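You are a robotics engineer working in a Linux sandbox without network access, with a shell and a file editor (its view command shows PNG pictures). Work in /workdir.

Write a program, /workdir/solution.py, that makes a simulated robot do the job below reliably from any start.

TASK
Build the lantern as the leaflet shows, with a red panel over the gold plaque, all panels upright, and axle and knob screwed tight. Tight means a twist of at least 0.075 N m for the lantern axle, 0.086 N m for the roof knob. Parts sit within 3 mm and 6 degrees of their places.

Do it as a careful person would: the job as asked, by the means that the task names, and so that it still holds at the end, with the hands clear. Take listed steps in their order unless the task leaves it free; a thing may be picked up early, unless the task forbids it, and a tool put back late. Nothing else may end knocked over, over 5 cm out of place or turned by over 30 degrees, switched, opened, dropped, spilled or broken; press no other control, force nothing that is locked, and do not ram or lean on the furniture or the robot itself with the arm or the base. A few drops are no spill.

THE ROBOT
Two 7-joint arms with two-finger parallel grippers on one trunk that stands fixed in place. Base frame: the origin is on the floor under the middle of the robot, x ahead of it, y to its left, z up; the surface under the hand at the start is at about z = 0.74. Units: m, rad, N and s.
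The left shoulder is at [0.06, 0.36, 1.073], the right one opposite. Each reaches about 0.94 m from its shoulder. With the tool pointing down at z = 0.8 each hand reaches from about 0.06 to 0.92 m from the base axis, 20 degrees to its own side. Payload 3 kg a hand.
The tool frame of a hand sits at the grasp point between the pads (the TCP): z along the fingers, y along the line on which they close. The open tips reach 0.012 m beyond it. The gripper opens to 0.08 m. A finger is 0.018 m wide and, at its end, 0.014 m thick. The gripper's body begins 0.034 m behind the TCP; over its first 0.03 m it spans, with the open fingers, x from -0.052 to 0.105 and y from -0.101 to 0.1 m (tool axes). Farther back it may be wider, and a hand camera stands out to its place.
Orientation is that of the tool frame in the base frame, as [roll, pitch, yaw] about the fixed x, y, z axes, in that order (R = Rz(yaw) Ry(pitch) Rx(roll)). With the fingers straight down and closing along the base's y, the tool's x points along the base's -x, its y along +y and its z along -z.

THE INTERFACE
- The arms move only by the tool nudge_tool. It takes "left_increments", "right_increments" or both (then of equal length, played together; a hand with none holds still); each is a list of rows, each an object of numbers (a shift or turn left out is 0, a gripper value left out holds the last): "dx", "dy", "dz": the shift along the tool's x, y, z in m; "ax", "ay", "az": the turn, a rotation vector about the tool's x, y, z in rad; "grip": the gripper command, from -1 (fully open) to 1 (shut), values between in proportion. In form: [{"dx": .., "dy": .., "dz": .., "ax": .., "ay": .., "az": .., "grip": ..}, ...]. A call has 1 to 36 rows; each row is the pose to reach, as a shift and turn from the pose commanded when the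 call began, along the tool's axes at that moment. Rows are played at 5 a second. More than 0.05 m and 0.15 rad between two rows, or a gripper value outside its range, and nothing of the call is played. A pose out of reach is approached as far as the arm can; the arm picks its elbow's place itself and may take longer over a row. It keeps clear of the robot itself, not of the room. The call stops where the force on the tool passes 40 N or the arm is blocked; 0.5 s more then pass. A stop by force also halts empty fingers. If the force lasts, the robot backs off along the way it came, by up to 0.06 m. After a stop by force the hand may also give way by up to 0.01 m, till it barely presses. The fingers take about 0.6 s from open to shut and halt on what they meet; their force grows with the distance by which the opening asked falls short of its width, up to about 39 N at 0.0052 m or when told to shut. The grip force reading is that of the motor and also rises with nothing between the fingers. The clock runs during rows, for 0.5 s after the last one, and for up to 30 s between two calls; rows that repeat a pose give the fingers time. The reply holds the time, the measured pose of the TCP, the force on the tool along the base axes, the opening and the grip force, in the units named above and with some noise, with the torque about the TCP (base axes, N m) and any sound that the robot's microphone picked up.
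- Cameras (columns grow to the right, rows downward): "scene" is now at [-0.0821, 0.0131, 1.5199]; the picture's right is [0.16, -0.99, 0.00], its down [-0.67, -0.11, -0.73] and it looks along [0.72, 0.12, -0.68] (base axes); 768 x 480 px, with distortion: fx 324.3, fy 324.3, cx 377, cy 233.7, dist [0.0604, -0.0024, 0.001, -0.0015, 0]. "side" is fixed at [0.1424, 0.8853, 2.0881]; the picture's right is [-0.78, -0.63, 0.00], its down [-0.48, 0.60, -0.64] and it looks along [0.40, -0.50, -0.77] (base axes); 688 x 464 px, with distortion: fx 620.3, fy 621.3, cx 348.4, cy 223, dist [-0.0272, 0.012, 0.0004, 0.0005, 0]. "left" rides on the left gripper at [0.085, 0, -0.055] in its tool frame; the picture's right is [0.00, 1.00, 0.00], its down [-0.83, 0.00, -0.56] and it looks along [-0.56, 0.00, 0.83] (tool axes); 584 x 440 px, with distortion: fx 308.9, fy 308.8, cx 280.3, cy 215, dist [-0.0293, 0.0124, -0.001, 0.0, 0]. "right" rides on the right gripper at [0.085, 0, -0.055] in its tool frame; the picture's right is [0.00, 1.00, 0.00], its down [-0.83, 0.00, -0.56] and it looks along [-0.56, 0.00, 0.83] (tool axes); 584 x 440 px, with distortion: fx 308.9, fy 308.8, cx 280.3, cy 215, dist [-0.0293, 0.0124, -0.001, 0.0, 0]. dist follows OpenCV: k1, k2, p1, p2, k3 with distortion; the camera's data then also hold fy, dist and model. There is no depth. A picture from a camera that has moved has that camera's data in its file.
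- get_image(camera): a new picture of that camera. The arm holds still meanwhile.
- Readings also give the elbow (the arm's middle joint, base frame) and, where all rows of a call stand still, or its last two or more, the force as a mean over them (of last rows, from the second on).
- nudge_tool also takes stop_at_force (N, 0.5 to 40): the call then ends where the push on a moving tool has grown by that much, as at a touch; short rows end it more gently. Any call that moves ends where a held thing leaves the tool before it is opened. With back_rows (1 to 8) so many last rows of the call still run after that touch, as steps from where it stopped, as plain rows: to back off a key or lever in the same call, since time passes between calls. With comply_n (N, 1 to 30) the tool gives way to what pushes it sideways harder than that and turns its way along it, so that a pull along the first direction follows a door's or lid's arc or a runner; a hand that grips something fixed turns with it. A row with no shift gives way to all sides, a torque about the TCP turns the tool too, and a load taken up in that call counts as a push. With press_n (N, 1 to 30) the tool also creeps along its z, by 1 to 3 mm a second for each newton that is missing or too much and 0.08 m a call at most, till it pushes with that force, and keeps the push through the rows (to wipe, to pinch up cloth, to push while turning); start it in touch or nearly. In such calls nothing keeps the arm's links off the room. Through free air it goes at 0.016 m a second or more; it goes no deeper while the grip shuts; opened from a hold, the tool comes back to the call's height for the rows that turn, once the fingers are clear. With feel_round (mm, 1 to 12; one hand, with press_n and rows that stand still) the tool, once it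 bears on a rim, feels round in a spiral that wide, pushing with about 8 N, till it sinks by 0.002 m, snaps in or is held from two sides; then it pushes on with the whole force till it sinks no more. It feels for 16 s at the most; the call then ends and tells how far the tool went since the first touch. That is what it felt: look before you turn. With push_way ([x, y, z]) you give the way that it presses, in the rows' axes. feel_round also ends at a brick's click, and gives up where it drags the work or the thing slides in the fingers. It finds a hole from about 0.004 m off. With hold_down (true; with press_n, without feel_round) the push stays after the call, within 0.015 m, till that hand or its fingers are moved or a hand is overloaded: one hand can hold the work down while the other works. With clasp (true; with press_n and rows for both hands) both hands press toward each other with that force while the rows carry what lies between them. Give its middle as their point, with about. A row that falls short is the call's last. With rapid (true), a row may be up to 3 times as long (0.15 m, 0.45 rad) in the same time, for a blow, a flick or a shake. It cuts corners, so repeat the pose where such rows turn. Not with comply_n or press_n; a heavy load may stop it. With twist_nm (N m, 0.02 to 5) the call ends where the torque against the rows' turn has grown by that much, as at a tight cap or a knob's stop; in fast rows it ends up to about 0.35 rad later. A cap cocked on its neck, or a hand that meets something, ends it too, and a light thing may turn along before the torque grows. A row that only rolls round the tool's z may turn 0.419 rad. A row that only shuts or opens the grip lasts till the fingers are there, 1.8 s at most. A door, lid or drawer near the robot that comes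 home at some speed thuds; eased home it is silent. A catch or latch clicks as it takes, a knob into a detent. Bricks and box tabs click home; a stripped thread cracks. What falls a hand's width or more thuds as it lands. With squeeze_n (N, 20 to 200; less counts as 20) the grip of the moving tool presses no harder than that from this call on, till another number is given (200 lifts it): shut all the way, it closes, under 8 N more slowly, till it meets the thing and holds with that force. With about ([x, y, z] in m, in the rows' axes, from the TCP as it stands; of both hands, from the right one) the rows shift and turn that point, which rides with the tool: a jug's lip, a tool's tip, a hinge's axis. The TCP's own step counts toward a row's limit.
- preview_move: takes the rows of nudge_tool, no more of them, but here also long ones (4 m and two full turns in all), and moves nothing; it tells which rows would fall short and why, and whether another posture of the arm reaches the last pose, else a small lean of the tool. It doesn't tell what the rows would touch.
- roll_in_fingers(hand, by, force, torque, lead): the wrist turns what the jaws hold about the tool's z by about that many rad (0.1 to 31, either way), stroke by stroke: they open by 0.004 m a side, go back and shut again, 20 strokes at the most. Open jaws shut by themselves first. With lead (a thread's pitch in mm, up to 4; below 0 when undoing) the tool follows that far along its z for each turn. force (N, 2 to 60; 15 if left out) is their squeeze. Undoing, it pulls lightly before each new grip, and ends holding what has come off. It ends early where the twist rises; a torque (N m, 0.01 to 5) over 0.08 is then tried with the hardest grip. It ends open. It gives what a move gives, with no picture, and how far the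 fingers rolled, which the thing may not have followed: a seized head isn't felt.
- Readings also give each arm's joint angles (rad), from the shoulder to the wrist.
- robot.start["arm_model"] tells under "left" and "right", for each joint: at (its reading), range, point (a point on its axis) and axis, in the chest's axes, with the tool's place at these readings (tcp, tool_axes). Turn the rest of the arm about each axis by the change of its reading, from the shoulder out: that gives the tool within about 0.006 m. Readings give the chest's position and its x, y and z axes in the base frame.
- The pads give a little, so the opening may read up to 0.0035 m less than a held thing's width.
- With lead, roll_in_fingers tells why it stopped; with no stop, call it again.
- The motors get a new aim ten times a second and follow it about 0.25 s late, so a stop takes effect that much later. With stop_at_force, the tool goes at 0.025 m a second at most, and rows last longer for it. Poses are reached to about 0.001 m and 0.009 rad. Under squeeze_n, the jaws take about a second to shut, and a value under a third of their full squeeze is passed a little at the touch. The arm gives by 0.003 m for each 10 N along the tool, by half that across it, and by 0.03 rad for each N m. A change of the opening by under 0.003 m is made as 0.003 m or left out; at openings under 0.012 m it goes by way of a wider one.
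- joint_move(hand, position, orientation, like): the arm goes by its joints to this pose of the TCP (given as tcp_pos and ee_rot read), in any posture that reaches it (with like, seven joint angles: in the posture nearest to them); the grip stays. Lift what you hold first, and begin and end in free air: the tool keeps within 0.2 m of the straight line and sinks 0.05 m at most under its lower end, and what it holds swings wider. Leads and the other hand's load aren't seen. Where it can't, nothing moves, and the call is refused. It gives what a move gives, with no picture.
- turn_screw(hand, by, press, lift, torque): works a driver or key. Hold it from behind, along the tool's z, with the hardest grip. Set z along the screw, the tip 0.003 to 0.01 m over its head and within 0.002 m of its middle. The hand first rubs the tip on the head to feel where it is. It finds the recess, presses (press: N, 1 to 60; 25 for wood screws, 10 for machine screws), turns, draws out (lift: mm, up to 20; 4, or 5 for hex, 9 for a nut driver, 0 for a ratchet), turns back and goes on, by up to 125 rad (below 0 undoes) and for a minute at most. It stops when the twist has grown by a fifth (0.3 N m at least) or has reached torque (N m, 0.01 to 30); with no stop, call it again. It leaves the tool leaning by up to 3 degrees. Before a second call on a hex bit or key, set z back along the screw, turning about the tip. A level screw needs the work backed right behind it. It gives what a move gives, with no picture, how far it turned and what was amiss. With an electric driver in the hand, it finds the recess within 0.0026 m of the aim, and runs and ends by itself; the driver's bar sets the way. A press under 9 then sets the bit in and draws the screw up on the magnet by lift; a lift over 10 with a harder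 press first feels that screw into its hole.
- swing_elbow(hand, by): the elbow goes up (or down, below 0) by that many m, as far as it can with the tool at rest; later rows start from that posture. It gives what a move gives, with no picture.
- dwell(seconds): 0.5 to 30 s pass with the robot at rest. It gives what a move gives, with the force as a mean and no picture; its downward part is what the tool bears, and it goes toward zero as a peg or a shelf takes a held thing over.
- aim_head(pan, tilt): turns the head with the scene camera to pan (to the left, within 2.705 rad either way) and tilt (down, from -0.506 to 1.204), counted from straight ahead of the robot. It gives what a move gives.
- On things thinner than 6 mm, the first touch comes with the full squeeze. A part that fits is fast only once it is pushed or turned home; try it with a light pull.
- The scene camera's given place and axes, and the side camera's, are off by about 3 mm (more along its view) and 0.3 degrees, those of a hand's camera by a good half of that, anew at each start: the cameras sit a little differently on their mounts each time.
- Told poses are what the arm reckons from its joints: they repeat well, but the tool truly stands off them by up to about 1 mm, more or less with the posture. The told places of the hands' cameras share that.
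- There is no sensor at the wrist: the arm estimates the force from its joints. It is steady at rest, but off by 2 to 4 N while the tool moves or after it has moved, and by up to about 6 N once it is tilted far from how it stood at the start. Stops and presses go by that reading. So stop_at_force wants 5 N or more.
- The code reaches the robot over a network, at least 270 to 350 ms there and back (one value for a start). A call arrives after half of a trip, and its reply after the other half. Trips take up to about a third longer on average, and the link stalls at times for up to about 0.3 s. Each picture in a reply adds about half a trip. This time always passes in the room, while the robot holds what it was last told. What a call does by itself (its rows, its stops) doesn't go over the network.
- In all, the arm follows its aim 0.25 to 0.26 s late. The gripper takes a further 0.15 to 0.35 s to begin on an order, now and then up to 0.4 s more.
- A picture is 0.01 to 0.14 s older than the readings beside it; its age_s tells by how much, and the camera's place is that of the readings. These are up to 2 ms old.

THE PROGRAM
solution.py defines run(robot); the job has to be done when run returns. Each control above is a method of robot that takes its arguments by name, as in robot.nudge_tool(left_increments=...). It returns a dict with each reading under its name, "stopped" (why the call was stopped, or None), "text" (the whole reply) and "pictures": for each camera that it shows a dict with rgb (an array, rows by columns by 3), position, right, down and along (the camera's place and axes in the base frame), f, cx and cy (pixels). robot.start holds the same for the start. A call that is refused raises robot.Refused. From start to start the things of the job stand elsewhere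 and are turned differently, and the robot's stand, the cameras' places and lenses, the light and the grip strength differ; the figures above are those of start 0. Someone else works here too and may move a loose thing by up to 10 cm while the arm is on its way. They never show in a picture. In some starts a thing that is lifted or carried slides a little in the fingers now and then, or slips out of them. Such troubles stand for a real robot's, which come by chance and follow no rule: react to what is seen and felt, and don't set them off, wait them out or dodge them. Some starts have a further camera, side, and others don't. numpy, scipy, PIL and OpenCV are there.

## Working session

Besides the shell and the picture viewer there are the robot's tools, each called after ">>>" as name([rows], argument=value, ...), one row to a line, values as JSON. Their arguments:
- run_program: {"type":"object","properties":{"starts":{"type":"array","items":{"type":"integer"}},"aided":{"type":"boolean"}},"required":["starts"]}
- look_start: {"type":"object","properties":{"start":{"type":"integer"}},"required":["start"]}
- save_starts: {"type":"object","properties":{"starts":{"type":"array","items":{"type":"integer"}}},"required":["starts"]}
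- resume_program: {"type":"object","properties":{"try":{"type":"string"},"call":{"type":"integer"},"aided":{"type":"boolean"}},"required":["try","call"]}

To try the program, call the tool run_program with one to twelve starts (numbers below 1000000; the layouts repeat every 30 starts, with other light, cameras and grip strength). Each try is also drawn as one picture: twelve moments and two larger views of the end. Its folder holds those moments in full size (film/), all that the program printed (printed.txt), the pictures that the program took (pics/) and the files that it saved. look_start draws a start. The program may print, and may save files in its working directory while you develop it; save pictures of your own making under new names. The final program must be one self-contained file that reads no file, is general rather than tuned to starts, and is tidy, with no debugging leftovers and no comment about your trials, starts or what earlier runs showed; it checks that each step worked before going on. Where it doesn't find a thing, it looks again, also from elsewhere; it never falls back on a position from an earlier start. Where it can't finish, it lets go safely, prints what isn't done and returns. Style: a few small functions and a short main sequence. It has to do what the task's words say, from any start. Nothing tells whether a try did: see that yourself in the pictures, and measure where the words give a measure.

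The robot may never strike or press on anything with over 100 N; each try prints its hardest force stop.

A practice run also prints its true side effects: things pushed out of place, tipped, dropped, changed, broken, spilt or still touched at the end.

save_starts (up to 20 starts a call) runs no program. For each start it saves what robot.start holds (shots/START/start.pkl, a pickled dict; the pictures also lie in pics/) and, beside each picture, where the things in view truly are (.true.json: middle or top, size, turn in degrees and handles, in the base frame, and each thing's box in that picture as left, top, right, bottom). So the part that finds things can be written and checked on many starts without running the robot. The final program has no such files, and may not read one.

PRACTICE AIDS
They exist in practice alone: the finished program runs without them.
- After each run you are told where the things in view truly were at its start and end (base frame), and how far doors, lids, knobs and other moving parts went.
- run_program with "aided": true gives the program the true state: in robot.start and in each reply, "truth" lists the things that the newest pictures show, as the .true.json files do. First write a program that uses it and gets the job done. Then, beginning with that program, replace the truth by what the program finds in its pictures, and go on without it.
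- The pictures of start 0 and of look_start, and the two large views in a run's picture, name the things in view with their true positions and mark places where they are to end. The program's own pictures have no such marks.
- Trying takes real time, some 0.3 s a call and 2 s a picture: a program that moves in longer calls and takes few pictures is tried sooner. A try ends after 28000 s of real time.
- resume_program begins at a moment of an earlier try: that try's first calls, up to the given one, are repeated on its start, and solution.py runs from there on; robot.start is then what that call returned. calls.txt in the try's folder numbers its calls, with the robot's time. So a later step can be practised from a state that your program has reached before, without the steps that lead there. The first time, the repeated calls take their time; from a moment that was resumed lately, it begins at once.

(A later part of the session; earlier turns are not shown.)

```bash
cd /workdir && cat src/e_search.py src/f_hand.py
```

```text
# ---------------------------------------------------------------- finding things by their colours

# red less green, blue less green and green, all counted from the table's colour, and how much each varies
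COLOURS = dict(table=((0, 0, -0.15), (0.055, 0.055, 0.22)), white=((0.16, -0.13, 0.25), (0.06, 0.06, 0.25)),
               wood=((0.55, -0.21, -1.35), (0.19, 0.11, 0.55)), red=((1.15, -0.2, -1.1), (0.27, 0.12, 0.6)), tan=((0.36, -0.47, -0.45), (0.09, 0.09, 0.45)),
               gold=((0.36, -0.92, -0.4), (0.14, 0.22, 0.55)), teal=((-0.4, -0.2, -0.6), (0.16, 0.12, 0.5)))
CELL = 0.004
GRID = np.stack(np.meshgrid(np.arange(0.3, 1.25, CELL), np.arange(-0.85, 0.85, CELL), [0], indexing="ij"), -1)[:, :, 0]


def classify(view):
    """For each of the colours, the pixels that have it."""
    pixels = view.project(GRID[60:165:2, 60:-60:2] + TABLE * Z)
    seen = sample(view.colour, pixels)[sample(view.free, pixels) > 0.99]
    blue = seen @ BLUER
    red, green, blue = cv2.split(view.colour - np.median(seen[blue > np.percentile(blue, 90) - 0.12], 0).astype(np.float32))
    tone = np.dstack([red - green, blue - green, green])
    gaps = np.array([norm((tone - middle) / spread) for middle, spread in COLOURS.values()])
    return {name: ((gap <= gaps.min(0)) & (gap < 3.5)) * view.free for name, gap in zip(COLOURS, gaps)}


class Map:
    """What colours several views give to the points over the table."""

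    def __init__(self, views):
        self.views, self.classes, self.layers = views, [classify(view) for view in views], {}

    def look_up(self, colour, points):
        """For each view, whether the points show the colour, and its say in that."""
        pixels = [view.project(points) for view in self.views]
        say = [sample(view.free, p) / (0.05 + norm(points - view.camera.p) ** 2) for view, p in zip(self.views, pixels)]
        return np.array([sample(classes[colour], p) for classes, p in zip(self.classes, pixels)]), np.array(say)

    def share(self, colour, points):
        shows, say = self.look_up(colour, points)
        return (shows * say).sum(0) / (say.sum(0) + 0.05)

    def layer(self, colour, z):
        if (colour, z) not in self.layers:
            self.layers[colour, z] = np.pad(self.share(colour, GRID + z * Z), 80).astype(np.float32)
        return self.layers[colour, z]

    def search(self, probes, yaws, allowed=1):
        """The pose on the table at which the probes (colour, points, weight) agree best, and how well."""
        best, (rows, columns) = (-1, None), GRID.shape[:2]
        for yaw in yaws:
            score = np.zeros((rows, columns), np.float32)
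            for colour, points, weight in probes:
                cells = ((standing((0, 0, 0), yaw) @ points)[:, :2] / CELL).round().astype(int) + 80
                for (i, j), z in zip(cells, points[:, 2]):
                    score += self.layer(colour, TABLE + z)[i:i + rows, j:j + columns] * np.float32(weight / len(points))
            score = cv2.GaussianBlur(score, (0, 0), 0.8) * allowed
            if score.max() > best[0]:
                best = score.max(), standing(GRID.reshape(-1, 3)[score.argmax()] + TABLE * Z, yaw)
        return best[1], best[0]


def lattice(xs, ys, zs):
    return np.array([(x, y, z) for x in xs for y in ys for z in zs], float)


def rim(x, y, z):
    return np.array([(a * x, b * y, z) for a in np.linspace(-1, 1, 5) for b in np.linspace(-1, 1, 5) if max(abs(a), abs(b)) == 1])


def hexagon(radius, z):
    return np.vstack([ring(radius, z, 6), ring(radius * 0.866, z, 6, PI / 6)])


POST_SLOTS = lattice((-0.033, 0.033), (-0.0425, 0.0325, 0.1075), [0.008])
AXLE_SLOT = np.array([-0.0225, -0.1075, 0.02])
RED_SLOTS, YELLOW_SLOTS = (lattice([x], (-0.052, 0, 0.052), [0.008]) for x in (-0.055, 0.055))
CIRCLE, SIXTH = np.arange(72) * PI / 36, np.arange(12) * PI / 36
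LOOKS = dict(  # probes, the yaws to try, the least agreement
    base=([("wood", np.vstack([hexagon(0.1, 0.02), hexagon(0.06, 0.02)]), 0.6), ("table", hexagon(0.13, 0.02), 0.4)], SIXTH, 0.7),
    roof=([("red", np.vstack([ring(0.088, 0.02, 6, PI / 6), ring(0.098, 0.02, 6, 0.12), ring(0.05, 0.02, 6, PI / 6)]), 0.6),
           ("table", hexagon(0.128, 0.02), 0.4)], SIXTH, 0.6),
    block=([("tan", rim(0.048, 0.125, 0.02), 0.4), ("table", rim(0.068, 0.146, 0.02), 0.3),
            ("wood", np.vstack([POST_SLOTS + z * Z for z in (0.062, 0.122)]), 0.3)], CIRCLE, 0.5),
    comb=([("tan", rim(0.094, 0.062, 0.02), 0.2), ("table", rim(0.115, 0.085, 0.02), 0.3),
           ("red", lattice((-0.085, -0.055, -0.025), RED_SLOTS[:, 1], (0.07, 0.125)), 0.25),
           ("gold", lattice((0.085, 0.055, 0.025), RED_SLOTS[:, 1], (0.07, 0.125)), 0.25)], CIRCLE, 0.4),
    drum=([("teal", ring(0.022, 0.035, 8), 0.4), ("gold", ring(0.017, 0.07, 12), 0.3), ("teal", ring(0.02, 0.07, 12), 0.3)], [0], 0.35),
    leaflet=([("white", np.vstack([lattice([z / 2], np.linspace(-0.2, 0.2, 9), [z]) for z in (0.02, 0.125)]), 0.4),
              ("table", lattice([-0.02], np.linspace(-0.2, 0.2, 9), [0]), 0.3),
              ("table", lattice((0.02, 0.05), (-0.25, 0.25), [0]), 0.3)], np.arange(-8, 9) * PI / 36, 0.5),
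    lamp=([("white", ring(0.019, 0.02, 12), 0.6), ("table", ring(0.042, 0.02, 12), 0.4)], [0], 0.68),
    knob=([("gold", ring(0.005, 0.02, 6), 0.6), ("table", ring(0.028, 0.02, 12), 0.4)], [0], 0.6))


# ---------------------------------------------------------------- a hand

def finger(opening, side):
    corners = ((0.009, 0, 0.012), (0.009, 0.014, 0.012), (0.011, 0, -0.036), (0.011, 0.028, -0.036))
    return np.array([(s * x, side * (opening / 2 + y), z) for s in (1, -1) for x, y, z in corners])


BALL = unit(lattice(*[np.linspace(-1, 1, 6)] * 3))
BALL = BALL[BALL[:, 2] < 0.3]
GRIPPER = np.vstack([lattice((-0.02, 0, 0.02), np.linspace(-0.1, 0.1, 14), [-0.036]),
                     lattice((-0.03, 0.03), np.linspace(-0.1, 0.1, 14), (-0.055, -0.08, -0.11)),
                     lattice((-0.052, -0.04), (-0.016, 0, 0.016), (-0.046, -0.066, -0.086)),
                     [(x, y, z) for y in (-0.0125, 0, 0.0125) for x, z in
                      ((0.09, -0.052), (0.107, -0.072), (0.073, -0.063), (0.058, -0.075), (0.043, -0.085))]])


class Hand:
    def __init__(self, robot, name):
        self.robot, self.name, self.side = robot, name, 1 if name == "left" else -1
        self.shoulder = np.array([0.06, 0.36 * self.side, 1.073])
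        self.held = self.hold = None  # the part in the fingers and its pose in the tool frame
        self.read(robot.start)
        view = View(robot.start["pictures"][name])
        self.mount = self.pose.inverse() @ view.camera
        pads, _ = best_fit([view], pads_shape, self.pose, [0.003] * 3 + [0] * 3, self.pose)
        self.camera_error = (self.pose.p - pads.p) @ view.camera.R

    def read(self, reply):
        self.pose = Pose(reply[self.name + "_tcp_pos"], Rotation.from_euler("xyz", reply[self.name + "_ee_rot"]).as_matrix())
        self.opening = reply[self.name + "_opening"]
        self.wrist = self.side * reply[self.name + "_joint angles"][6]
        return reply

    def look(self):
        picture = self.robot.get_image(camera=self.name)["pictures"][self.name]
        self.pose = View(picture).camera @ self.mount.inverse()
        return View(picture, self.camera_error)

    def hiding(self):
        """The bodies that ride in front of the hand's camera."""
        bodies = [finger(self.opening, side) for side in (1, -1)]
        return [self.pose @ body for body in bodies + ([self.hold @ b for b in self.held.bodies] if self.held else [])]

    def twist(self, tool, near=None):
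        """How far the wrist is turned at this pose of the tool."""
        near = -self.side * PI / 4 if near is None else near
        return near + wrap(bearing(tool.R[:, 1]) - PI / 2 - bearing(tool.p - self.shoulder) - near)

    def joints(self, tool):
        """The places of the last two joints."""
        last = tool @ (0, 0, -0.207)
        outward = np.cross(np.cross(tool.R[:, 2], last - self.shoulder), tool.R[:, 2])
        return last, last - 0.088 * unit(outward)

    def stretch(self, tool):
        return norm(self.joints(tool)[1] - self.shoulder)

    def body(self, tool, opening):
        """Points on the underside of the gripper and the wrist."""
        fingers = np.vstack([finger(opening, side) for side in (1, -1)])
        fingers = np.vstack([fingers, (fingers + np.roll(fingers, 2, 0))[2::4] / 2, (fingers[1::4] + fingers[3::4]) / 2])
        last, before = self.joints(tool)
        balls = (tool @ (0, 0, -0.14), 0.05), (last, 0.062), (before, 0.068), (before + 0.09 * unit(self.shoulder + 0.3 * Z - before), 0.068)
        return np.vstack([tool @ fingers, tool @ GRIPPER] + [middle + radius * BALL for middle, radius in balls])

    def nudge(self, rows, **options):
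        reply = self.read(self.robot.nudge_tool(**{self.name + "_increments": rows}, **options))
        stopped = reply["stopped"] or ""
        if stopped and not ("press_n" in options or "stop_at_force" in options and "changed by" in stopped):
            raise Trouble(f"the {self.name} hand {stopped}")
        if self.held and self.opening < self.held.width / 2:
            raise Trouble(f"the {self.held.name} has slipped out of the fingers")
        return stopped

    def move(self, *poses, opening=None, pace=0.045, **options):
        """Goes through these poses of the tool; tells why it stopped short, if it did."""
        poses, grip = list(poses), {} if opening is None else {"grip": float(1 - min(opening, 0.08) / 0.04)}
        for _ in range(6):
            rows, last = [], self.pose
            while poses and len(rows) < 35:
                count = int(max(norm(poses[0].p - last.p) / pace, norm(rotvec(last.R.T @ poses[0].R)) / 0.135)) + 1
                last = between(last, poses[0], 1 / count)
                step = self.pose.inverse() @ last
                rows.append(dict(zip(("dx", "dy", "dz", "ax", "ay", "az"), np.r_[step.p, rotvec(step.R)].tolist()), **grip))
                if count == 1:
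                    poses.pop(0)
                if norm(rotvec(step.R)) > 2.9:
                    break
            stopped = self.nudge(rows, **options)
            if stopped or not poses:
                return stopped
        raise Trouble(f"the {self.name} hand doesn't get on")

    def way_to(self, goal, count, detour=0.0):
        """Poses from here to goal, with the wrist turning within its range; detour bends the way to one side."""
        swing = (self.twist(goal) + bearing(goal.p - self.shoulder)
                 - self.twist(self.pose, self.wrist) - bearing(self.pose.p - self.shoulder))
        unswung, aside = Pose(goal.p, turn(-swing * Z) @ goal.R), detour * np.cross(Z, goal.p - self.pose.p)
        steps = [(part, between(self.pose, unswung, part)) for part in np.linspace(0, 1, count)]
        return [Pose(step.p + np.sin(PI * part) * aside, turn(part * swing * Z) @ step.R) for part, step in steps]

    def follow(self, way, goal, **options):
        """Rises to the way, follows it and goes down to goal."""
        way = [self.within_reach(pose) for pose in way]
        clear = [self.pose.shifted(0.025 * Z)] if way[0].p[2] > self.pose.p[2] + 0.03 else []
        self.move(*clear, *way, goal, **options)
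        if norm(self.pose.p - goal.p) > 0.015:
            raise Trouble(f"the {self.name} hand doesn't reach {goal.p.round(2)}")

    def travel(self, goal, height, opening=None):
        self.follow([Pose(at(pose.p, max(height, pose.p[2])), pose.R) for pose in self.way_to(goal, 3)], goal, opening=opening)

    def within_reach(self, tool):
        while self.stretch(tool) > 0.714:
            tool = tool.shifted(0.002 * unit(at(self.shoulder - tool.p, 0)))
        return tool

    def settle(self, tool, slack, point=(0, 0, 0)):
        """Brings a point of the tool frame to just where this pose puts it."""
        for _ in range(3):
            if norm((self.pose @ point - tool @ point) * (1, 1, 0.3)) > slack or norm(rotvec(self.pose.R.T @ tool.R)) > 0.015:
                self.move(tool)

    def open(self, opening):
        self.held = None
        self.nudge([{"grip": float(1 - min(opening, 0.08) / 0.04)}])

    def shut(self, force=200):
        self.nudge([{"grip": 1.0}], squeeze_n=force)

    def carrying(self, pose):
        """The pose of the tool that has the held part at this pose."""
        return pose @ self.hold.inverse()
```

```bash
cd /workdir && cat src/g_scene.py src/h_look.py
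```

```text
# ---------------------------------------------------------------- the things on the table

def cylinder(radius, low, high, sides=12):
    return np.vstack([ring(radius, low, sides), ring(radius, high, sides)])


class Thing:
    """shape gives its edges and bodies its bulk; a part is gripped across width, at grip over its foot."""

    def __init__(self, name, shape, bodies, width=0, grip=0, yaws=ROUND, leans=(0,), squeeze=200, lean_play=0.003):
        self.name, self.shape, self.bodies, self.width, self.squeeze = name, shape, bodies, width, squeeze
        self.grips = [Pose((0, 0, grip + 0.003 * bool(lean)), down(yaw, lean)) for lean in leans for yaw in yaws]
        self.points = np.vstack([np.linspace(body[:, None], body[::2], 7).reshape(-1, 3) for body in bodies])
        self.height = self.points[:, 2].max()
        self.play = lean_play, 0.003, 0.05
        self.pose = self.slot = self.seat = None  # in the room, in its rack, and on the base once it is there


def all_things():
    things = [
        Thing("base", base_shape, [cylinder(0.112, 0, 0.022, 6)]),
        Thing("block", block_shape, [box(0.056, 0.134, 0, 0.02)]),
        Thing("comb", comb_shape, [box(0.1, 0.069, 0, 0.024)]),
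        Thing("leaflet", None, [box(0.03, 0.21, 0, z) + z / 2 * X for z in (0.06, 0.14, 0.22, 0.32)]),
        Thing("roof", roof_shape, [cylinder(0.112, 0, 0.02, 6), cylinder(0.08, 0, 0.035, 6), cylinder(0.015, 0, 0.055)],
              0.029, 0.049, leans=(0, 0.35, 0.55, 0.72)),
        Thing("drum", drum_shape, [cylinder(0.029, 0, 0.073)], 0.055, 0.06, leans=(0, 0.4), squeeze=20),
        Thing("lamp", lamp_shape, [cylinder(0.027, 0, 0.022)], 0.054, 0.0145, leans=(0, 0.4), squeeze=20),
        Thing("knob", knob_shape, [KNOB_BODY], 0.025, 0.016),
        Thing("axle", axle_shape, [cylinder(0.007, 0, 0.041), cylinder(0.004, 0, 0.1875)], 0.0075, 0.168)]
    things[-1].slot = "block", AXLE_SLOT
    for k, slot in enumerate(POST_SLOTS):
        things.append(Thing(f"post {k}", post_shape, [cylinder(0.012, 0, 0.139)], 0.0235, 0.127, SIXTHS + PI / 6))
        things[-1].slot = "block", slot
    for colour, slots, contrast in (("red", RED_SLOTS, -REDDER), ("yellow", YELLOW_SLOTS, -GOLDEN)):
        for k, slot in enumerate(slots):
            things.append(Thing(f"{colour} panel {k}", partial(panel_shape, contrast=contrast), [box(0.0375, 0.003, 0, 0.123)],
                                0.005, 0.113, (0, PI), lean_play=0.035))
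            things[-1].slot = "comb", slot
    return {thing.name: thing for thing in things}


def cells(points):
    """Rows and columns of the grid under these points."""
    index = np.clip(((points[:, :2] - GRID[0, 0, :2]) / CELL).round().astype(int), 0, np.array(GRID.shape[:2]) - 1)
    return index[:, 0], index[:, 1]


def relief(things):
    """How high these things stand over each cell of the grid."""
    heights = np.zeros(GRID.shape[:2], np.float32)
    for points in sorted((thing.pose @ body for thing in things for body in thing.bodies), key=lambda p: p[:, 2].max()):
        cv2.fillConvexPoly(heights, cv2.convexHull(np.c_[cells(points)[::-1]].astype(np.int32)), points[:, 2].max())
    return heights


def distance_to(mask):
    return CELL * cv2.distanceTransform((~mask).astype(np.uint8), cv2.DIST_L2, 5)


class Room:
    """Tells how awkward poses of a hand are among some things."""

    def __init__(self, things):
        heights = relief(things)
        self.grown = [(n * CELL, cv2.dilate(heights, cv2.getStructuringElement(cv2.MORPH_ELLIPSE, (2 * n + 1,) * 2))) for n in (1, 2, 3, 5, 8)]

    def cost(self, hand, tool, opening):
        stretch, twist = hand.stretch(tool), abs(hand.twist(tool) + hand.side * PI / 4)
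        if stretch > 0.7165 or twist > 2.7:
            return np.inf
        points = hand.body(tool, opening)
        under = cells(points)
        close = np.array([(points[:, 2] < heights[under] + margin).sum() for margin, heights in self.grown])
        if close[0] or points[:, 2].min() < TABLE:
            return np.inf
        return (np.sqrt(close) @ (0, 1, 0.5, 0.2, 0.06) + 60 * max(stretch - 0.68, 0) + 3 * max(twist - 2.2, 0)
                + 0.25 * abs(hand.twist(tool)) + 1.5 * norm(tool.R[:2, 2]) + 4 * max(-hand.side * tool.p[1], 0))

    def raised(self, hand, way):
        """The way, raised so that the hand and what it holds pass over everything."""
        load = hand.hold @ hand.held.points
        points = [np.vstack([hand.body(tool, hand.opening), tool @ load]) for tool in way]
        need = np.array([tool.p[2] + (np.maximum(self.grown[3][1][cells(p)], TABLE) + 0.018 - p[:, 2]).max() for tool, p in zip(way, points)])
        steps = np.arange(len(way))
        heights = (np.maximum(need, [tool.p[2] for tool in way]) - 0.016 * (abs(steps[:, None] - steps) - 1).clip(0)).max(1)
        return [Pose(at(tool.p, z), tool.R) for tool, z in zip(way, heights)]


class Scene:
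    """The robot's hands and what it knows of the table."""

    def __init__(self, robot):
        self.robot, self.things = robot, all_things()
        self.hands = [Hand(robot, name) for name in ("left", "right")]
        self.base = self.things["base"]
        self.table_edge = self.bare = None  # for each cell: how far inside the table's edge it is, whether it shows bare
        self.plaque_known = False

    def others(self, *things):
        return [thing for thing in self.things.values() if thing.pose and thing not in things and not self.holder(thing)]

    def holder(self, part):
        return next((hand for hand in self.hands if hand.held is part), None)

    def parts(self, kind):
        return [thing for thing in self.things.values() if kind in thing.name]

    def put(self, thing, pose):
        """Notes where a thing stands, and with it the parts that it bears."""
        thing.pose = pose
        for part in self.things.values():
            if part.seat and thing is self.base:
                part.pose = pose @ part.seat
            elif part.slot and part.slot[0] == thing.name:
                part.pose = pose @ Pose(part.slot[1])

    def travel(self, hand, goal, opening=None):
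        """Sends the other hand aside and takes this one to goal, above all that stands on the table."""
        for other in self.hands:
            aside = Pose((0.42, 0.5 * other.side, 1.12), down(0))
            if other is not hand and norm(other.pose.p - aside.p) > 0.05:
                other.travel(aside, 1.02)
        self.cross(hand, goal, opening)

    def cross(self, hand, goal, opening=None):
        if hand.held:
            return self.carry(hand, goal)
        near = distance_to_way(hand.pose.p, goal.p) < 0.17
        hand.travel(goal, max(relief(self.others(self.things["leaflet"]))[near].max(), TABLE + 0.1) + 0.045, opening)

    def carry(self, hand, goal):
        """Carries the held part to goal at an easy pace, over the table and no higher than things need."""
        def risk(way):
            places = np.array([pose.p for pose in way])
            return places[:, 2].mean() + 0.1 * norm(np.diff(places, axis=0)).sum() + 3 * (0.08 - self.table_edge[cells(places)]).clip(0).mean()
        room, count = Room(self.others()), 4 + int(norm(goal.p - hand.pose.p) / 0.016)
        way = min((room.raised(hand, hand.way_to(goal, count, detour)) for detour in (0, -0.15, 0.15, -0.3, 0.3)), key=risk)
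        hand.follow(way[:1] + way, goal, pace=0.022)

    def plan(self, part, places, grips=None, hands=None):
        """The best hand, grip and place for taking a part to one of these places."""
        room, opening, best = Room(self.others(part)), part.width + 0.018, (np.inf,)
        for hand in hands or self.hands:
            picks = sorted(((room.cost(hand, part.pose @ grip, opening), grip) for grip in grips or part.grips), key=lambda x: x[0])
            for cost, grip in picks:
                for place in places if cost < best[0] else ():
                    swing = abs(hand.twist(place @ grip) - hand.twist(part.pose @ grip))
                    total = cost + room.cost(hand, place @ grip, opening) + 0.15 * swing
                    best = min(best, (total, hand, grip, place), key=lambda x: x[0])
        if best[0] == np.inf:
            raise OutOfReach(f"no hand gets at the {part.name}")
        return best[1:]


def distance_to_way(first, last):
    """For each cell, how far it is from the straight way between two points."""
    way, offset = (last - first)[:2], GRID[..., :2] - first[:2]
    return norm(offset - np.clip(offset @ way / (way @ way + 1e-9), 0, 1)[..., None] * way)


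# ---------------------------------------------------------------- looking

LYING = turn(PI / 2 * Y)
LOOKOUTS = ((0.66, 0.28), (0.66, -0.2)), ((0.6, 0.5), (0.64, -0.05)), ((0.64, 0.05), (0.6, -0.5))


def fit_standing(views, thing, pose, reach):
    """Fits a thing that rests on something, within about reach of this pose."""
    return best_fit(views, thing.shape, pose, (reach, reach, 0.0008, *thing.play), standing(pose.p, pose.yaw))


def fit_knob(views, knob, middle):
    """The knob, standing or lying any way round this point."""
    poses = [standing(at(middle, TABLE))] + [Pose(at(middle - 0.014 * heading(a), TABLE + 0.0122), turn(a * Z) @ LYING) for a in ROUND]
    tries = [fit(views, knob.shape, pose, (0.004, 0.004, 0, 0, 0, 0.15), Pose(at(middle, TABLE))) for pose in poses]
    return max(tries, key=lambda result: result[1])


def find(scene, chart, thing, allowed):
    """Searches the chart for a thing and notes its place."""
    probes, yaws, least = LOOKS[thing.name]
    if thing.pose and len(yaws) > 1 and thing.shape:
        yaws = thing.pose.yaw + np.arange(-6, 6) * PI / 36
    pose, score = chart.search(probes, yaws, allowed)
    close = [view for view in chart.views if view.camera.p[2] < 1.35]
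    if thing.name == "knob":
        pose, share = fit_knob(close, thing, pose.p)
    elif thing.shape:
        pose, share = fit_standing(close, thing, pose, 0.005)
        if thing.pose and (again := fit_standing(close, thing, thing.pose, 0.003))[1] > max(share - 0.1, 0.3):
            pose, share = again
        pose = standing(at(pose.p, TABLE), pose.yaw)
    found = score > least or thing.shape and share > 0.3 and score > 0.6 * least
    if found:
        scene.put(thing, pose)
    return found


def find_plaque(scene, chart):
    """Turns the base's frame so that the plaque lies between its sockets 0 and 1."""
    spots = lattice((0.098, 0.0995), np.linspace(-0.018, 0.018, 7), [0.0195])
    gold = [chart.share("gold", (scene.base.pose @ standing((0, 0, 0), a + PI / 6) @ spots)[None]).mean() for a in SIXTHS]
    if max(gold) > 0.25 + sorted(gold)[-2]:
        scene.put(scene.base, scene.base.pose @ standing((0, 0, 0), SIXTHS[np.argmax(gold)]))
        scene.plaque_known = True


def find_table(scene, chart):
    shows, say = chart.look_up("table", GRID + TABLE * Z)
    scene.bare = (shows * (say > 0)).max(0) > 0.5
    inner = distance_to(chart.share("table", GRID + TABLE * Z) < 0.5) > 0.014
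    _, patches, sizes, _ = cv2.connectedComponentsWithStats(inner.astype(np.uint8))
    largest = (patches == 1 + sizes[1:, cv2.CC_STAT_AREA].argmax()).astype(np.uint8)
    top = cv2.fillConvexPoly(largest, cv2.convexHull(cv2.findNonZero(largest)), 1)
    scene.table_edge = distance_to(top == 0) + 0.01 * top


def still_needed(scene, thing):
    return thing.width or thing is scene.base or any(part.slot and part.slot[0] == thing.name for part in scene.things.values())


def survey(scene):
    """Finds all that stands on the table; for what it misses it looks again from elsewhere."""
    views = []
    for spots in LOOKOUTS:
        for hand, spot in sorted(zip(scene.hands, spots), key=lambda move: abs(move[0].pose.p[1]) - abs(move[1][1])):
            scene.cross(hand, hand.within_reach(Pose((*spot, 1.12), down(0, 0.35))), None if hand.held else 0.08)
        views += [hand.look().without(*hand.hiding()) for hand in scene.hands]
        chart = Map(views + [View(scene.robot.get_image(camera="scene")["pictures"]["scene"])])
        find_table(scene, chart)
        missing, found = [], []
        for thing in map(scene.things.get, LOOKS):
            if thing.seat or scene.holder(thing):
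                continue
            if not find(scene, chart, thing, (scene.table_edge > 0) & (relief(found) == 0)) and still_needed(scene, thing):
                missing.append(thing.name)
            elif thing.pose:
                found.append(thing)
        if "base" not in missing and not any(part.seat for part in scene.parts("post")):
            find_plaque(scene, chart)
        if not missing and scene.plaque_known:
            return
    raise Trouble("can't find the " + " or the ".join(missing or ["plaque"]))


def clear_view(scene, hand, thing):
    """A new view, less the hand and the tall things that stand before this one."""
    view = hand.look()

    def distance(other):
        return norm((other.pose.p - view.camera.p)[:2])
    before = [other for other in scene.others(thing) if other.width and other.height > 0.05 and distance(other) < distance(thing) - 0.01]
    return view.without(*hand.hiding(), *[other.pose @ body for other in before for body in other.bodies])


def see(scene, hand, part, reach):
    pose, share = fit_standing([clear_view(scene, hand, part)], part, part.pose, reach)
    if share < 0.3:
        raise Trouble(f"the {part.name} isn't seen where it was")
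    part.pose = pose


def see_held(hand, view):
    """Finds how the held part sits in the fingers now."""
    part, pose = hand.held, hand.pose @ hand.hold
    near = best_fit([view], part.shape, pose, (0.001, 0.0004, 0.0015, 0.004, 0.01, 0.02), hand.pose)
    far = best_fit([view], part.shape, pose, (0.002, 0.0004, 0.007, 0.004, 0.012, 0.02), hand.pose)
    pose, share = far if far[1] > near[1] + 0.08 else near
    if share < 0.25:
        raise Trouble(f"the {part.name} isn't seen in the fingers")
    hand.hold = hand.pose.inverse() @ pose


def see_lantern(scene, hand, view, marks, point):
    """Finds the base by these marks; its pose is noted so that this point of it comes out right."""
    base = scene.base
    pose, share = best_fit([view.without(*hand.hiding())], marks, base.pose, (0.003, 0.003, 0.0005, 0.002, 0.002, 0.025))
    if share < 0.25:
        raise Trouble("the lantern isn't seen where it was")
    scene.put(base, standing(at(pose @ point - turn(pose.yaw * Z) @ point, TABLE), pose.yaw))


def look_over(scene, thing, height):
    """A picture from above a thing, by the hand that gets there best."""
    room, point = Room(scene.others()), at(thing.pose.p, TABLE + height)
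    poses = [(hand, Pose(point - 0.03 * heading(yaw + PI), down(yaw, 0.4))) for hand in scene.hands for yaw in ROUND]
    hand, pose = min(poses, key=lambda option: room.cost(*option, 0.08))
    if room.cost(hand, pose, 0.08) == np.inf:
        raise OutOfReach(f"no hand gets over the {thing.name}")
    scene.travel(hand, pose, 0.08)
    return hand.look().without(*hand.hiding())


def height_over_seat(scene, views, part, doubt=0.0):
    """How far above its seat a part is seen, or None; away from the seat it has to match better by doubt."""
    seat, reach = scene.base.pose @ part.seat, 0.001 * len(views)
    shape = panel_top_shape if "panel" in part.name else part.shape
    tries = [best_fit(views, shape, seat.shifted(z * Z), (reach, reach, 0.003, 0.004, 0.004, 0.02)) for z in (0, 0.008, 0.016, 0.025, 0.034)]
    pose, share = max(tries, key=lambda result: result[1] - doubt * (result[0].p[2] > seat.p[2] + 0.004))
    part.pose = pose if share > 0.25 else seat
    return pose.p[2] - seat.p[2] if share > 0.25 else None


def views_round(scene, hand, part):
    """Two views of a part on the lantern from above, a quarter turn apart."""
    top = at(part.pose.p, max(part.pose.p[2] + part.height + 0.025, TABLE + AXLE_TOP + 0.025))
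    yaws = bearing(top - hand.shoulder) - hand.side * PI / 4 + np.array([-PI / 4, PI / 4])
    views = []
    for yaw in yaws if hand.twist(hand.pose) < -hand.side * PI / 4 else yaws[::-1]:
        hand.travel(hand.within_reach(Pose(top, down(yaw))), 0, 0.05)
        views.append(clear_view(scene, hand, part))
    return views
```

```bash
cd /workdir && cat src/i_handle.py src/j_steps.py src/k_main.py
```

```text
# ---------------------------------------------------------------- handling

def take(scene, part, hand, grip):
    """Grips a part; it is seen from above and again between the fingers."""
    rise = (part.pose @ np.vstack(part.bodies))[:, 2].max() + 0.045 - (part.pose @ grip).p[2]
    scene.travel(hand, (part.pose @ grip).shifted(rise * Z), part.width + 0.018)
    see(scene, hand, part, 0.004)
    if hand.move((part.pose @ grip).shifted((rise - 0.015) * Z), part.pose @ grip, stop_at_force=10):
        raise Trouble(f"the fingers met something on their way to the {part.name}")
    see(scene, hand, part, 0.002)
    hand.settle(part.pose @ grip, 0.0013)
    offset = hand.pose.inverse() @ (part.pose @ grip.p)
    hand.shut(part.squeeze)
    if abs(hand.opening - part.width) > 0.004:
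        raise Trouble(f"the fingers missed the {part.name}")
    hand.held, hand.hold = part, grip.inverse().shifted(offset * (1, 0, 1))


def let_go(scene, hand, rise=0.06):
    part = hand.held
    part.pose, part.slot = hand.pose @ hand.hold, None
    hand.open(part.width + 0.016)
    if rise:
        hand.move(hand.within_reach(hand.pose.shifted(rise * Z)))


def set_down(scene, hand, place):
    scene.travel(hand, hand.carrying(place.shifted(0.02 * Z)))
    see_held(hand, hand.look())
    hand.move(hand.carrying(place.shifted(0.012 * Z)), hand.carrying(place.shifted(-0.001 * Z)), stop_at_force=6)
    let_go(scene, hand)


def free_spots(scene, part, allowed):
    """For each hand, a few bare spots of the table with room around them."""
    gap, spots = distance_to(relief(scene.others(part)) > 0), []
    allowed = allowed & (gap > 0.045) & (scene.table_edge > 0.055) & (distance_to(~scene.bare) > 0.03)
    for hand in scene.hands:
        reach = norm(GRID[..., :2] - hand.shoulder[:2])
        cost = norm(GRID[..., :2] - part.pose.p[:2]) + 5 * (0.11 - gap).clip(0) + 3 * (reach - 0.66).clip(0)
        cost += 4 * (0.13 - scene.table_edge).clip(0)
        cost[~allowed | (reach > 0.77)] = np.inf
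        for _ in range(6):
            if cost.min() < np.inf:
                spots.append(GRID.reshape(-1, 3)[cost.argmin()] + TABLE * Z)
                cost[norm(GRID[..., :2] - spots[-1][:2]) < 0.08] = np.inf
    return spots


def is_lying(part):
    return part.pose.R[2, 2] < 0.7


def top_grips(part):
    """Grips from above, on a part that stands or on the lying knob."""
    ways = [(yaw, level + lean) for yaw, level in ((PI, PI / 2), (0, -PI / 2)) for lean in (0, -0.4, 0.4, 0.7)]
    return [Pose((-0.004, 0, 0.013), down(*way)) for way in ways] if is_lying(part) else part.grips


def shift(scene, part, places):
    hand, grip, place = scene.plan(part, places, top_grips(part))
    take(scene, part, hand, grip)
    set_down(scene, hand, place)


def same_way_up(part, spots):
    return [Pose(at(spot, part.pose.p[2]), turn(a * Z) @ part.pose.R) for spot in spots for a in ROUND[::2]]


def line_up(scene, hand, seat, entry, hover, marks):
    """Brings the held part over its seat on the base, to just above entry, where it meets the lantern."""
    def at_height(z):
        return hand.carrying(scene.base.pose @ Pose(at(seat.p, z), seat.R))
    scene.travel(hand, at_height(entry + hover))
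    for _ in range(3):
        view = hand.look()
        see_held(hand, view)
        if marks:
            see_lantern(scene, hand, view, marks, at(seat.p, entry))
        if norm((at_height(entry + hover).p - hand.pose.p)[:2]) < 0.004:
            break
        hand.move(at_height(entry + hover))
    hand.settle(at_height(entry + 0.004), 0.0007, hand.hold.p)


def lower(scene, hand, depth, slack=0.002):
    """Lowers the held part till its foot is this high over the table; where it catches, it feels for the way in."""
    def left_to_go():
        return (hand.pose @ hand.hold).p[2] - TABLE - depth
    for _ in range(6):
        before = left_to_go()
        hand.move(hand.pose.shifted(-(before + 0.001) * Z), stop_at_force=8)
        if slack < left_to_go() > before - 0.002:
            hand.nudge([{}], press_n=10, feel_round=4, push_way=(-Z @ hand.pose.R).tolist())
        if left_to_go() < slack:
            return
    raise Trouble(f"the {hand.held.name} doesn't go in")


def release(scene, hand, seat, rise=0.06):
    """Lets the held part go and notes it as part of the lantern."""
    part = hand.held
    let_go(scene, hand, rise)
    part.seat, part.pose = seat, scene.base.pose @ seat


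def check_seated(scene, hand, part):
    height = None if "panel" in part.name else height_over_seat(scene, [clear_view(scene, hand, part)], part, 0.1)
    if height is None or abs(height) > 0.005:
        height = height_over_seat(scene, views_round(scene, hand, part), part, 0.1)
    if height is None or abs(height) > 0.005:
        raise Trouble(f"the {part.name} isn't seen in its place")


def roll(scene, hand, part, by):
    """Turns a part on its thread with the hardest grip; tells how far the fingers went and if the twist ended it."""
    yaw = bearing(part.pose.p - hand.shoulder) - hand.side * PI / 4
    hand.travel(Pose(part.pose @ part.grips[0].p, down(yaw)), 0, part.width + 0.016)
    try:
        reply = hand.read(scene.robot.roll_in_fingers(hand=hand.name, by=by, force=60, torque=0.2, lead=1000 * LEAD))
    except scene.robot.Refused:
        hand.read(scene.robot.dwell(seconds=1))
        return 0, False
    return reply["fingers rolled"], "twist" in (reply["stopped"] or "")


def screw(scene, hand, part):
    """Rolls a part down its thread till, on its seat, it takes the full twist or the hardest grip turns it no deeper."""
    heights, rolled, firm = [], 0, False
    for _ in range(10):
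        heights.append(height_over_seat(scene, views_round(scene, hand, part), part))
        if heights[-1] is None:
            raise Trouble(f"the {part.name} isn't seen on its thread")
        if len(heights) > 2 and max(heights[-2:]) < 0.0025 and (firm or heights[-2] - heights[-1] < LEAD * (rolled / (2 * PI) - 1)):
            return
        rolled, firm = roll(scene, hand, part, 16 if heights[-1] > 0.001 else 11)
    raise Trouble(f"the {part.name} doesn't get tight")


# ---------------------------------------------------------------- the steps

def on_axis(z, yaws=ROUND):
    return [standing((0, 0, z), yaw) for yaw in yaws]


def take_for(scene, part, seats):
    """Takes a part so that it can be put on one of these seats; gives the hand and that seat."""
    places, hand = [scene.base.pose @ seat for seat in seats], scene.holder(part)
    if hand:
        room = Room(scene.others())
        place = min(places, key=lambda place: room.cost(hand, hand.carrying(place), part.width + 0.018))
    else:
        hand, grip, place = scene.plan(part, places)
        take(scene, part, hand, grip)
    return hand, scene.base.pose.inverse() @ place


def working_spot(scene):
    """Where the base should stand for both hands to reach all round it, with a clear way there."""
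    here = scene.base.pose.p
    reach = np.max([norm(GRID[..., :2] - hand.shoulder[:2]) for hand in scene.hands], 0)
    if reach[cells(here[None])] < 0.695:
        return here
    gap = distance_to(relief([thing for thing in scene.others(scene.base) if thing.name in ("block", "comb", "roof")]) > 0)
    spots = GRID.reshape(-1, 3)
    narrowest = np.min([gap[cells(here + part * (spots - here))] for part in np.linspace(0.15, 1, 12)], 0).reshape(gap.shape)
    cost = (norm(GRID[..., :2] - here[:2]) + 8 * (reach - 0.675).clip(0) + 6 * (0.135 - gap).clip(0)
            + 40 * (0.115 - narrowest).clip(0) + 40 * (0.1 - scene.table_edge).clip(0))
    return at(spots[cost.argmin()], TABLE)


def slide_base(scene, goal):
    """Draws the base over the table with the shut fingertips on its top."""
    base, room = scene.base, Room(scene.others(scene.base))
    way = at(goal - base.pose.p, 0)
    first = base.pose.p + 0.05 * unit(way) + 0.022 * Z

    def tips_at(point, yaw, lean):
        return Pose(point + (0.012 * np.cos(lean) + 0.009 * np.sin(lean)) * Z, down(yaw, lean))

    def cost(hand, yaw, lean):
        poses = [tips_at(first + part * way, yaw, lean) for part in (0, 0.5, 1)]
        return sum(room.cost(hand, pose, 0) for pose in poses) + 3 * abs(hand.twist(poses[0]) - hand.twist(poses[2]))
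    hand, yaw, lean = min(((hand, yaw, lean) for hand in scene.hands for yaw in ROUND for lean in (0, 0.3, 0.55)), key=lambda x: cost(*x))
    if cost(hand, yaw, lean) == np.inf:
        raise Trouble("no hand gets at the base")
    touch = tips_at(first, yaw, lean)
    scene.travel(hand, touch.shifted(0.015 * Z), 0)
    if not hand.move(touch.shifted(-0.006 * Z), stop_at_force=6):
        raise Trouble("the fingers missed the base")
    pressed = Pose(at(touch.p, hand.pose.p[2] - 0.004), touch.R)
    hand.move(pressed, pressed.shifted(way), touch.shifted(way + 0.004 * Z), touch.shifted(way + 0.03 * Z), pace=0.014)
    scene.put(base, base.pose.shifted(way))


def see_knob(scene):
    knob = scene.things["knob"]
    knob.pose, share = fit_knob([look_over(scene, knob, 0.085)], knob, knob.pose @ (0, 0, 0.014))
    if share < 0.4:
        raise Trouble("the knob isn't seen where it was")


def stand_up(scene, knob, spots):
    """Turns the lying knob nearly upright, in a grip that leans one way at first and the other way after."""
    grips = [Pose((-0.004, 0, 0.013), down(yaw, lean)) for yaw, lean in ((PI, 1.03), (0, -0.73))]
    places = [standing(spot + 0.0025 * Z, yaw) @ Pose((0, 0, 0), turn(0.19 * Y)) for spot in spots for yaw in ROUND[::2]]
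    try:
        hand, grip, place = scene.plan(knob, places, grips)
    except OutOfReach:
        room = Room(scene.others(knob))
        ways = [(hand, grip) for hand in scene.hands for grip in grips if any(room.cost(hand, place @ grip, 0.043) < 6 for place in places)]
        handy = [pose for pose in same_way_up(knob, spots) if any(room.cost(hand, pose @ grip, 0.043) < 4 for hand, grip in ways)]
        return shift(scene, knob, handy)
    take(scene, knob, hand, grip)
    set_down(scene, hand, place)


def ready_knob(scene, off_way):
    """Has the knob stand upright, this far off the lantern's way."""
    knob = scene.things["knob"]
    for _ in range(5):
        see_knob(scene)
        spots = free_spots(scene, knob, off_way > 0.24)
        if is_lying(knob):
            stand_up(scene, knob, spots)
        elif off_way[cells(knob.pose.p[None])] < 0.22:
            shift(scene, knob, same_way_up(knob, spots))
        else:
            return
    raise Trouble("the knob doesn't stand up")


def bring_base_near(scene):
    for slides in range(3):
        here, goal = scene.base.pose.p, working_spot(scene)
        off_way = distance_to_way(here, goal)

        def in_the_way(part):
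            return off_way[cells(part.pose.p[None])] < min(0.155, norm((part.pose.p - here)[:2]) - 0.005)
        for part in filter(in_the_way, map(scene.things.get, ("drum", "lamp"))):
            shift(scene, part, same_way_up(part, free_spots(scene, part, off_way > 0.19)))
        if slides == 0 or in_the_way(scene.things["knob"]):
            try:
                ready_knob(scene, off_way)
            except OutOfReach:
                if in_the_way(scene.things["knob"]):
                    raise
        if norm((goal - here)[:2]) < 0.015:
            return
        slide_base(scene, goal)
        survey(scene)


def fit_axle(scene):
    axle = scene.things["axle"]
    hand, seat = take_for(scene, axle, on_axis(0.022))
    line_up(scene, hand, seat, 0.038, 0.012, base_shape)
    lower(scene, hand, 0.024, 0.004)
    release(scene, hand, seat, 0)
    screw(scene, hand, axle)
    scene.plaque_known = False  # the base may have turned with the axle
    survey(scene)


def thread_on(scene, name, z, hover):
    """Threads a part on the axle as far as the gripper can go, and lets it slide home."""
    part = scene.things[name]
    low = AXLE_TOP - 0.026 - part.grips[0].p[2]
    hand, seat = take_for(scene, part, on_axis(low))
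    line_up(scene, hand, seat, AXLE_TOP, hover, group((base_shape, Pose((0, 0, 0))), (partial(tip_shape, low=0.06), Pose(0.022 * Z))))
    lower(scene, hand, low, 0.004)
    release(scene, hand, standing((0, 0, z)), 0.07)
    check_seated(scene, hand, part)


def next_of(scene, kind):
    """Of the parts of this kind that are left, the one nearest to the robot."""
    return min((part for part in scene.parts(kind) if not part.seat), key=lambda part: (not scene.holder(part), part.pose.p[0]))


def set_post(scene, socket):
    post, angle = next_of(scene, "post"), SIXTHS[socket]
    hand, seat = take_for(scene, post, [standing(at(SOCKET * heading(angle), 0.01), angle + a) for a in SIXTHS[::2]])
    line_up(scene, hand, seat, 0.022, 0.012, base_shape)
    lower(scene, hand, 0.01)
    release(scene, hand, seat)
    check_seated(scene, hand, post)


def set_panel(scene, colour, side):
    panel, angle = next_of(scene, colour), SIXTHS[side] + PI / 6
    middle, low = SOCKET * 0.866 * heading(angle), AXLE_TOP - 0.027 - 0.113
    hand, seat = take_for(scene, panel, [standing(at(middle, low), angle + a) for a in (PI / 2, -PI / 2)])
    posts = [(post_shape, part.seat) for part in scene.parts("post") if norm((part.seat.p - middle)[:2]) < 0.05]
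    line_up(scene, hand, seat, 0.149, 0.02, group((base_shape, Pose((0, 0, 0))), *posts))
    lower(scene, hand, low, 0.004)
    release(scene, hand, Pose(at(middle, 0.023), seat.R), 0.04)
    check_seated(scene, hand, panel)


def lantern_top(scene):
    posts = [(post_shape, part.seat) for part in scene.parts("post")]
    return group((partial(tip_shape, low=0.12), Pose(0.022 * Z)), *posts)


def put_roof(scene):
    roof = scene.things["roof"]
    hand, grip, place = scene.plan(roof, [scene.base.pose @ seat for seat in on_axis(0.1395, SIXTHS)])
    seat = scene.base.pose.inverse() @ place
    scene.travel(hand, (place @ grip).shifted(0.06 * Z), 0.05)
    see_lantern(scene, hand, hand.look(), lantern_top(scene), AXLE_TOP * Z)
    take(scene, roof, hand, grip)
    line_up(scene, hand, seat, AXLE_TOP, 0.015, None)
    lower(scene, hand, 0.1395)
    release(scene, hand, seat, 0.09)
    check_seated(scene, hand, roof)


def screw_knob(scene):
    knob, roof = scene.things["knob"], scene.things["roof"]
    if not scene.holder(knob):
        ready_knob(scene, 0.05 + distance_to_way(scene.base.pose.p, scene.base.pose.p))
    hand, seat = take_for(scene, knob, on_axis(0.194))
    line_up(scene, hand, seat, AXLE_TOP, 0.025, group((roof_shape, roof.seat), (partial(tip_shape, low=0.174), Pose(0.022 * Z))))
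    lower(scene, hand, 0.202, 0.003)
    release(scene, hand, seat, 0)
    screw(scene, hand, knob)


# ---------------------------------------------------------------- the job

def clear_hands(scene):
    for hand in scene.hands:
        scene.cross(hand, Pose((0.42, 0.5 * hand.side, 1.12), down(0)))


def recover(scene):
    """Frees the hands of what they were about and looks at the table anew."""
    lost = []
    for hand in scene.hands:
        if hand.held:
            hand.read(scene.robot.dwell(seconds=2))
            if hand.opening < hand.held.width / 2:
                lost.append(hand.held)
                hand.open(0.03)
        elif hand.pose.p[2] < 1.0:
            hand.open(hand.opening + 0.01)
    survey(scene)
    if any(part.slot or part.name not in LOOKS for part in lost):
        raise Trouble(f"the {lost[0].name} is lost")


def attempt(scene, step):
    fitted = [part for part in scene.things.values() if part.seat]
    for tries_left in (2, 1, 0):
        try:
            return step(scene)
        except Trouble as trouble:
            print("trouble:", trouble)
            if not tries_left or fitted != [part for part in scene.things.values() if part.seat]:
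                raise
            recover(scene)


def all_steps():
    steps = [("finding the parts", survey), ("bringing the base within reach", bring_base_near), ("axle", fit_axle),
             ("lamp", partial(thread_on, name="lamp", z=0.024, hover=0.04)),
             ("drum", partial(thread_on, name="drum", z=0.064, hover=0.03))]
    steps += [(f"post {k + 1}", partial(set_post, socket=k)) for k in range(6)]
    steps += [(f"{colour} panel on side {k + 1}", partial(set_panel, colour=colour, side=k))
              for colour, sides in (("red", (0, 2, 4)), ("yellow", (1, 3, 5))) for k in sides]
    return steps + [("roof", put_roof), ("knob", screw_knob)]


def run(robot):
    scene, steps = Scene(robot), all_steps()
    while steps:
        try:
            attempt(scene, steps[0][1])
        except (Trouble, robot.Refused) as trouble:
            print(f"Stopped: {trouble}. Not done:", ", ".join(name for name, _ in steps))
            break
        print("done:", steps.pop(0)[0])
    clear_hands(scene)
```

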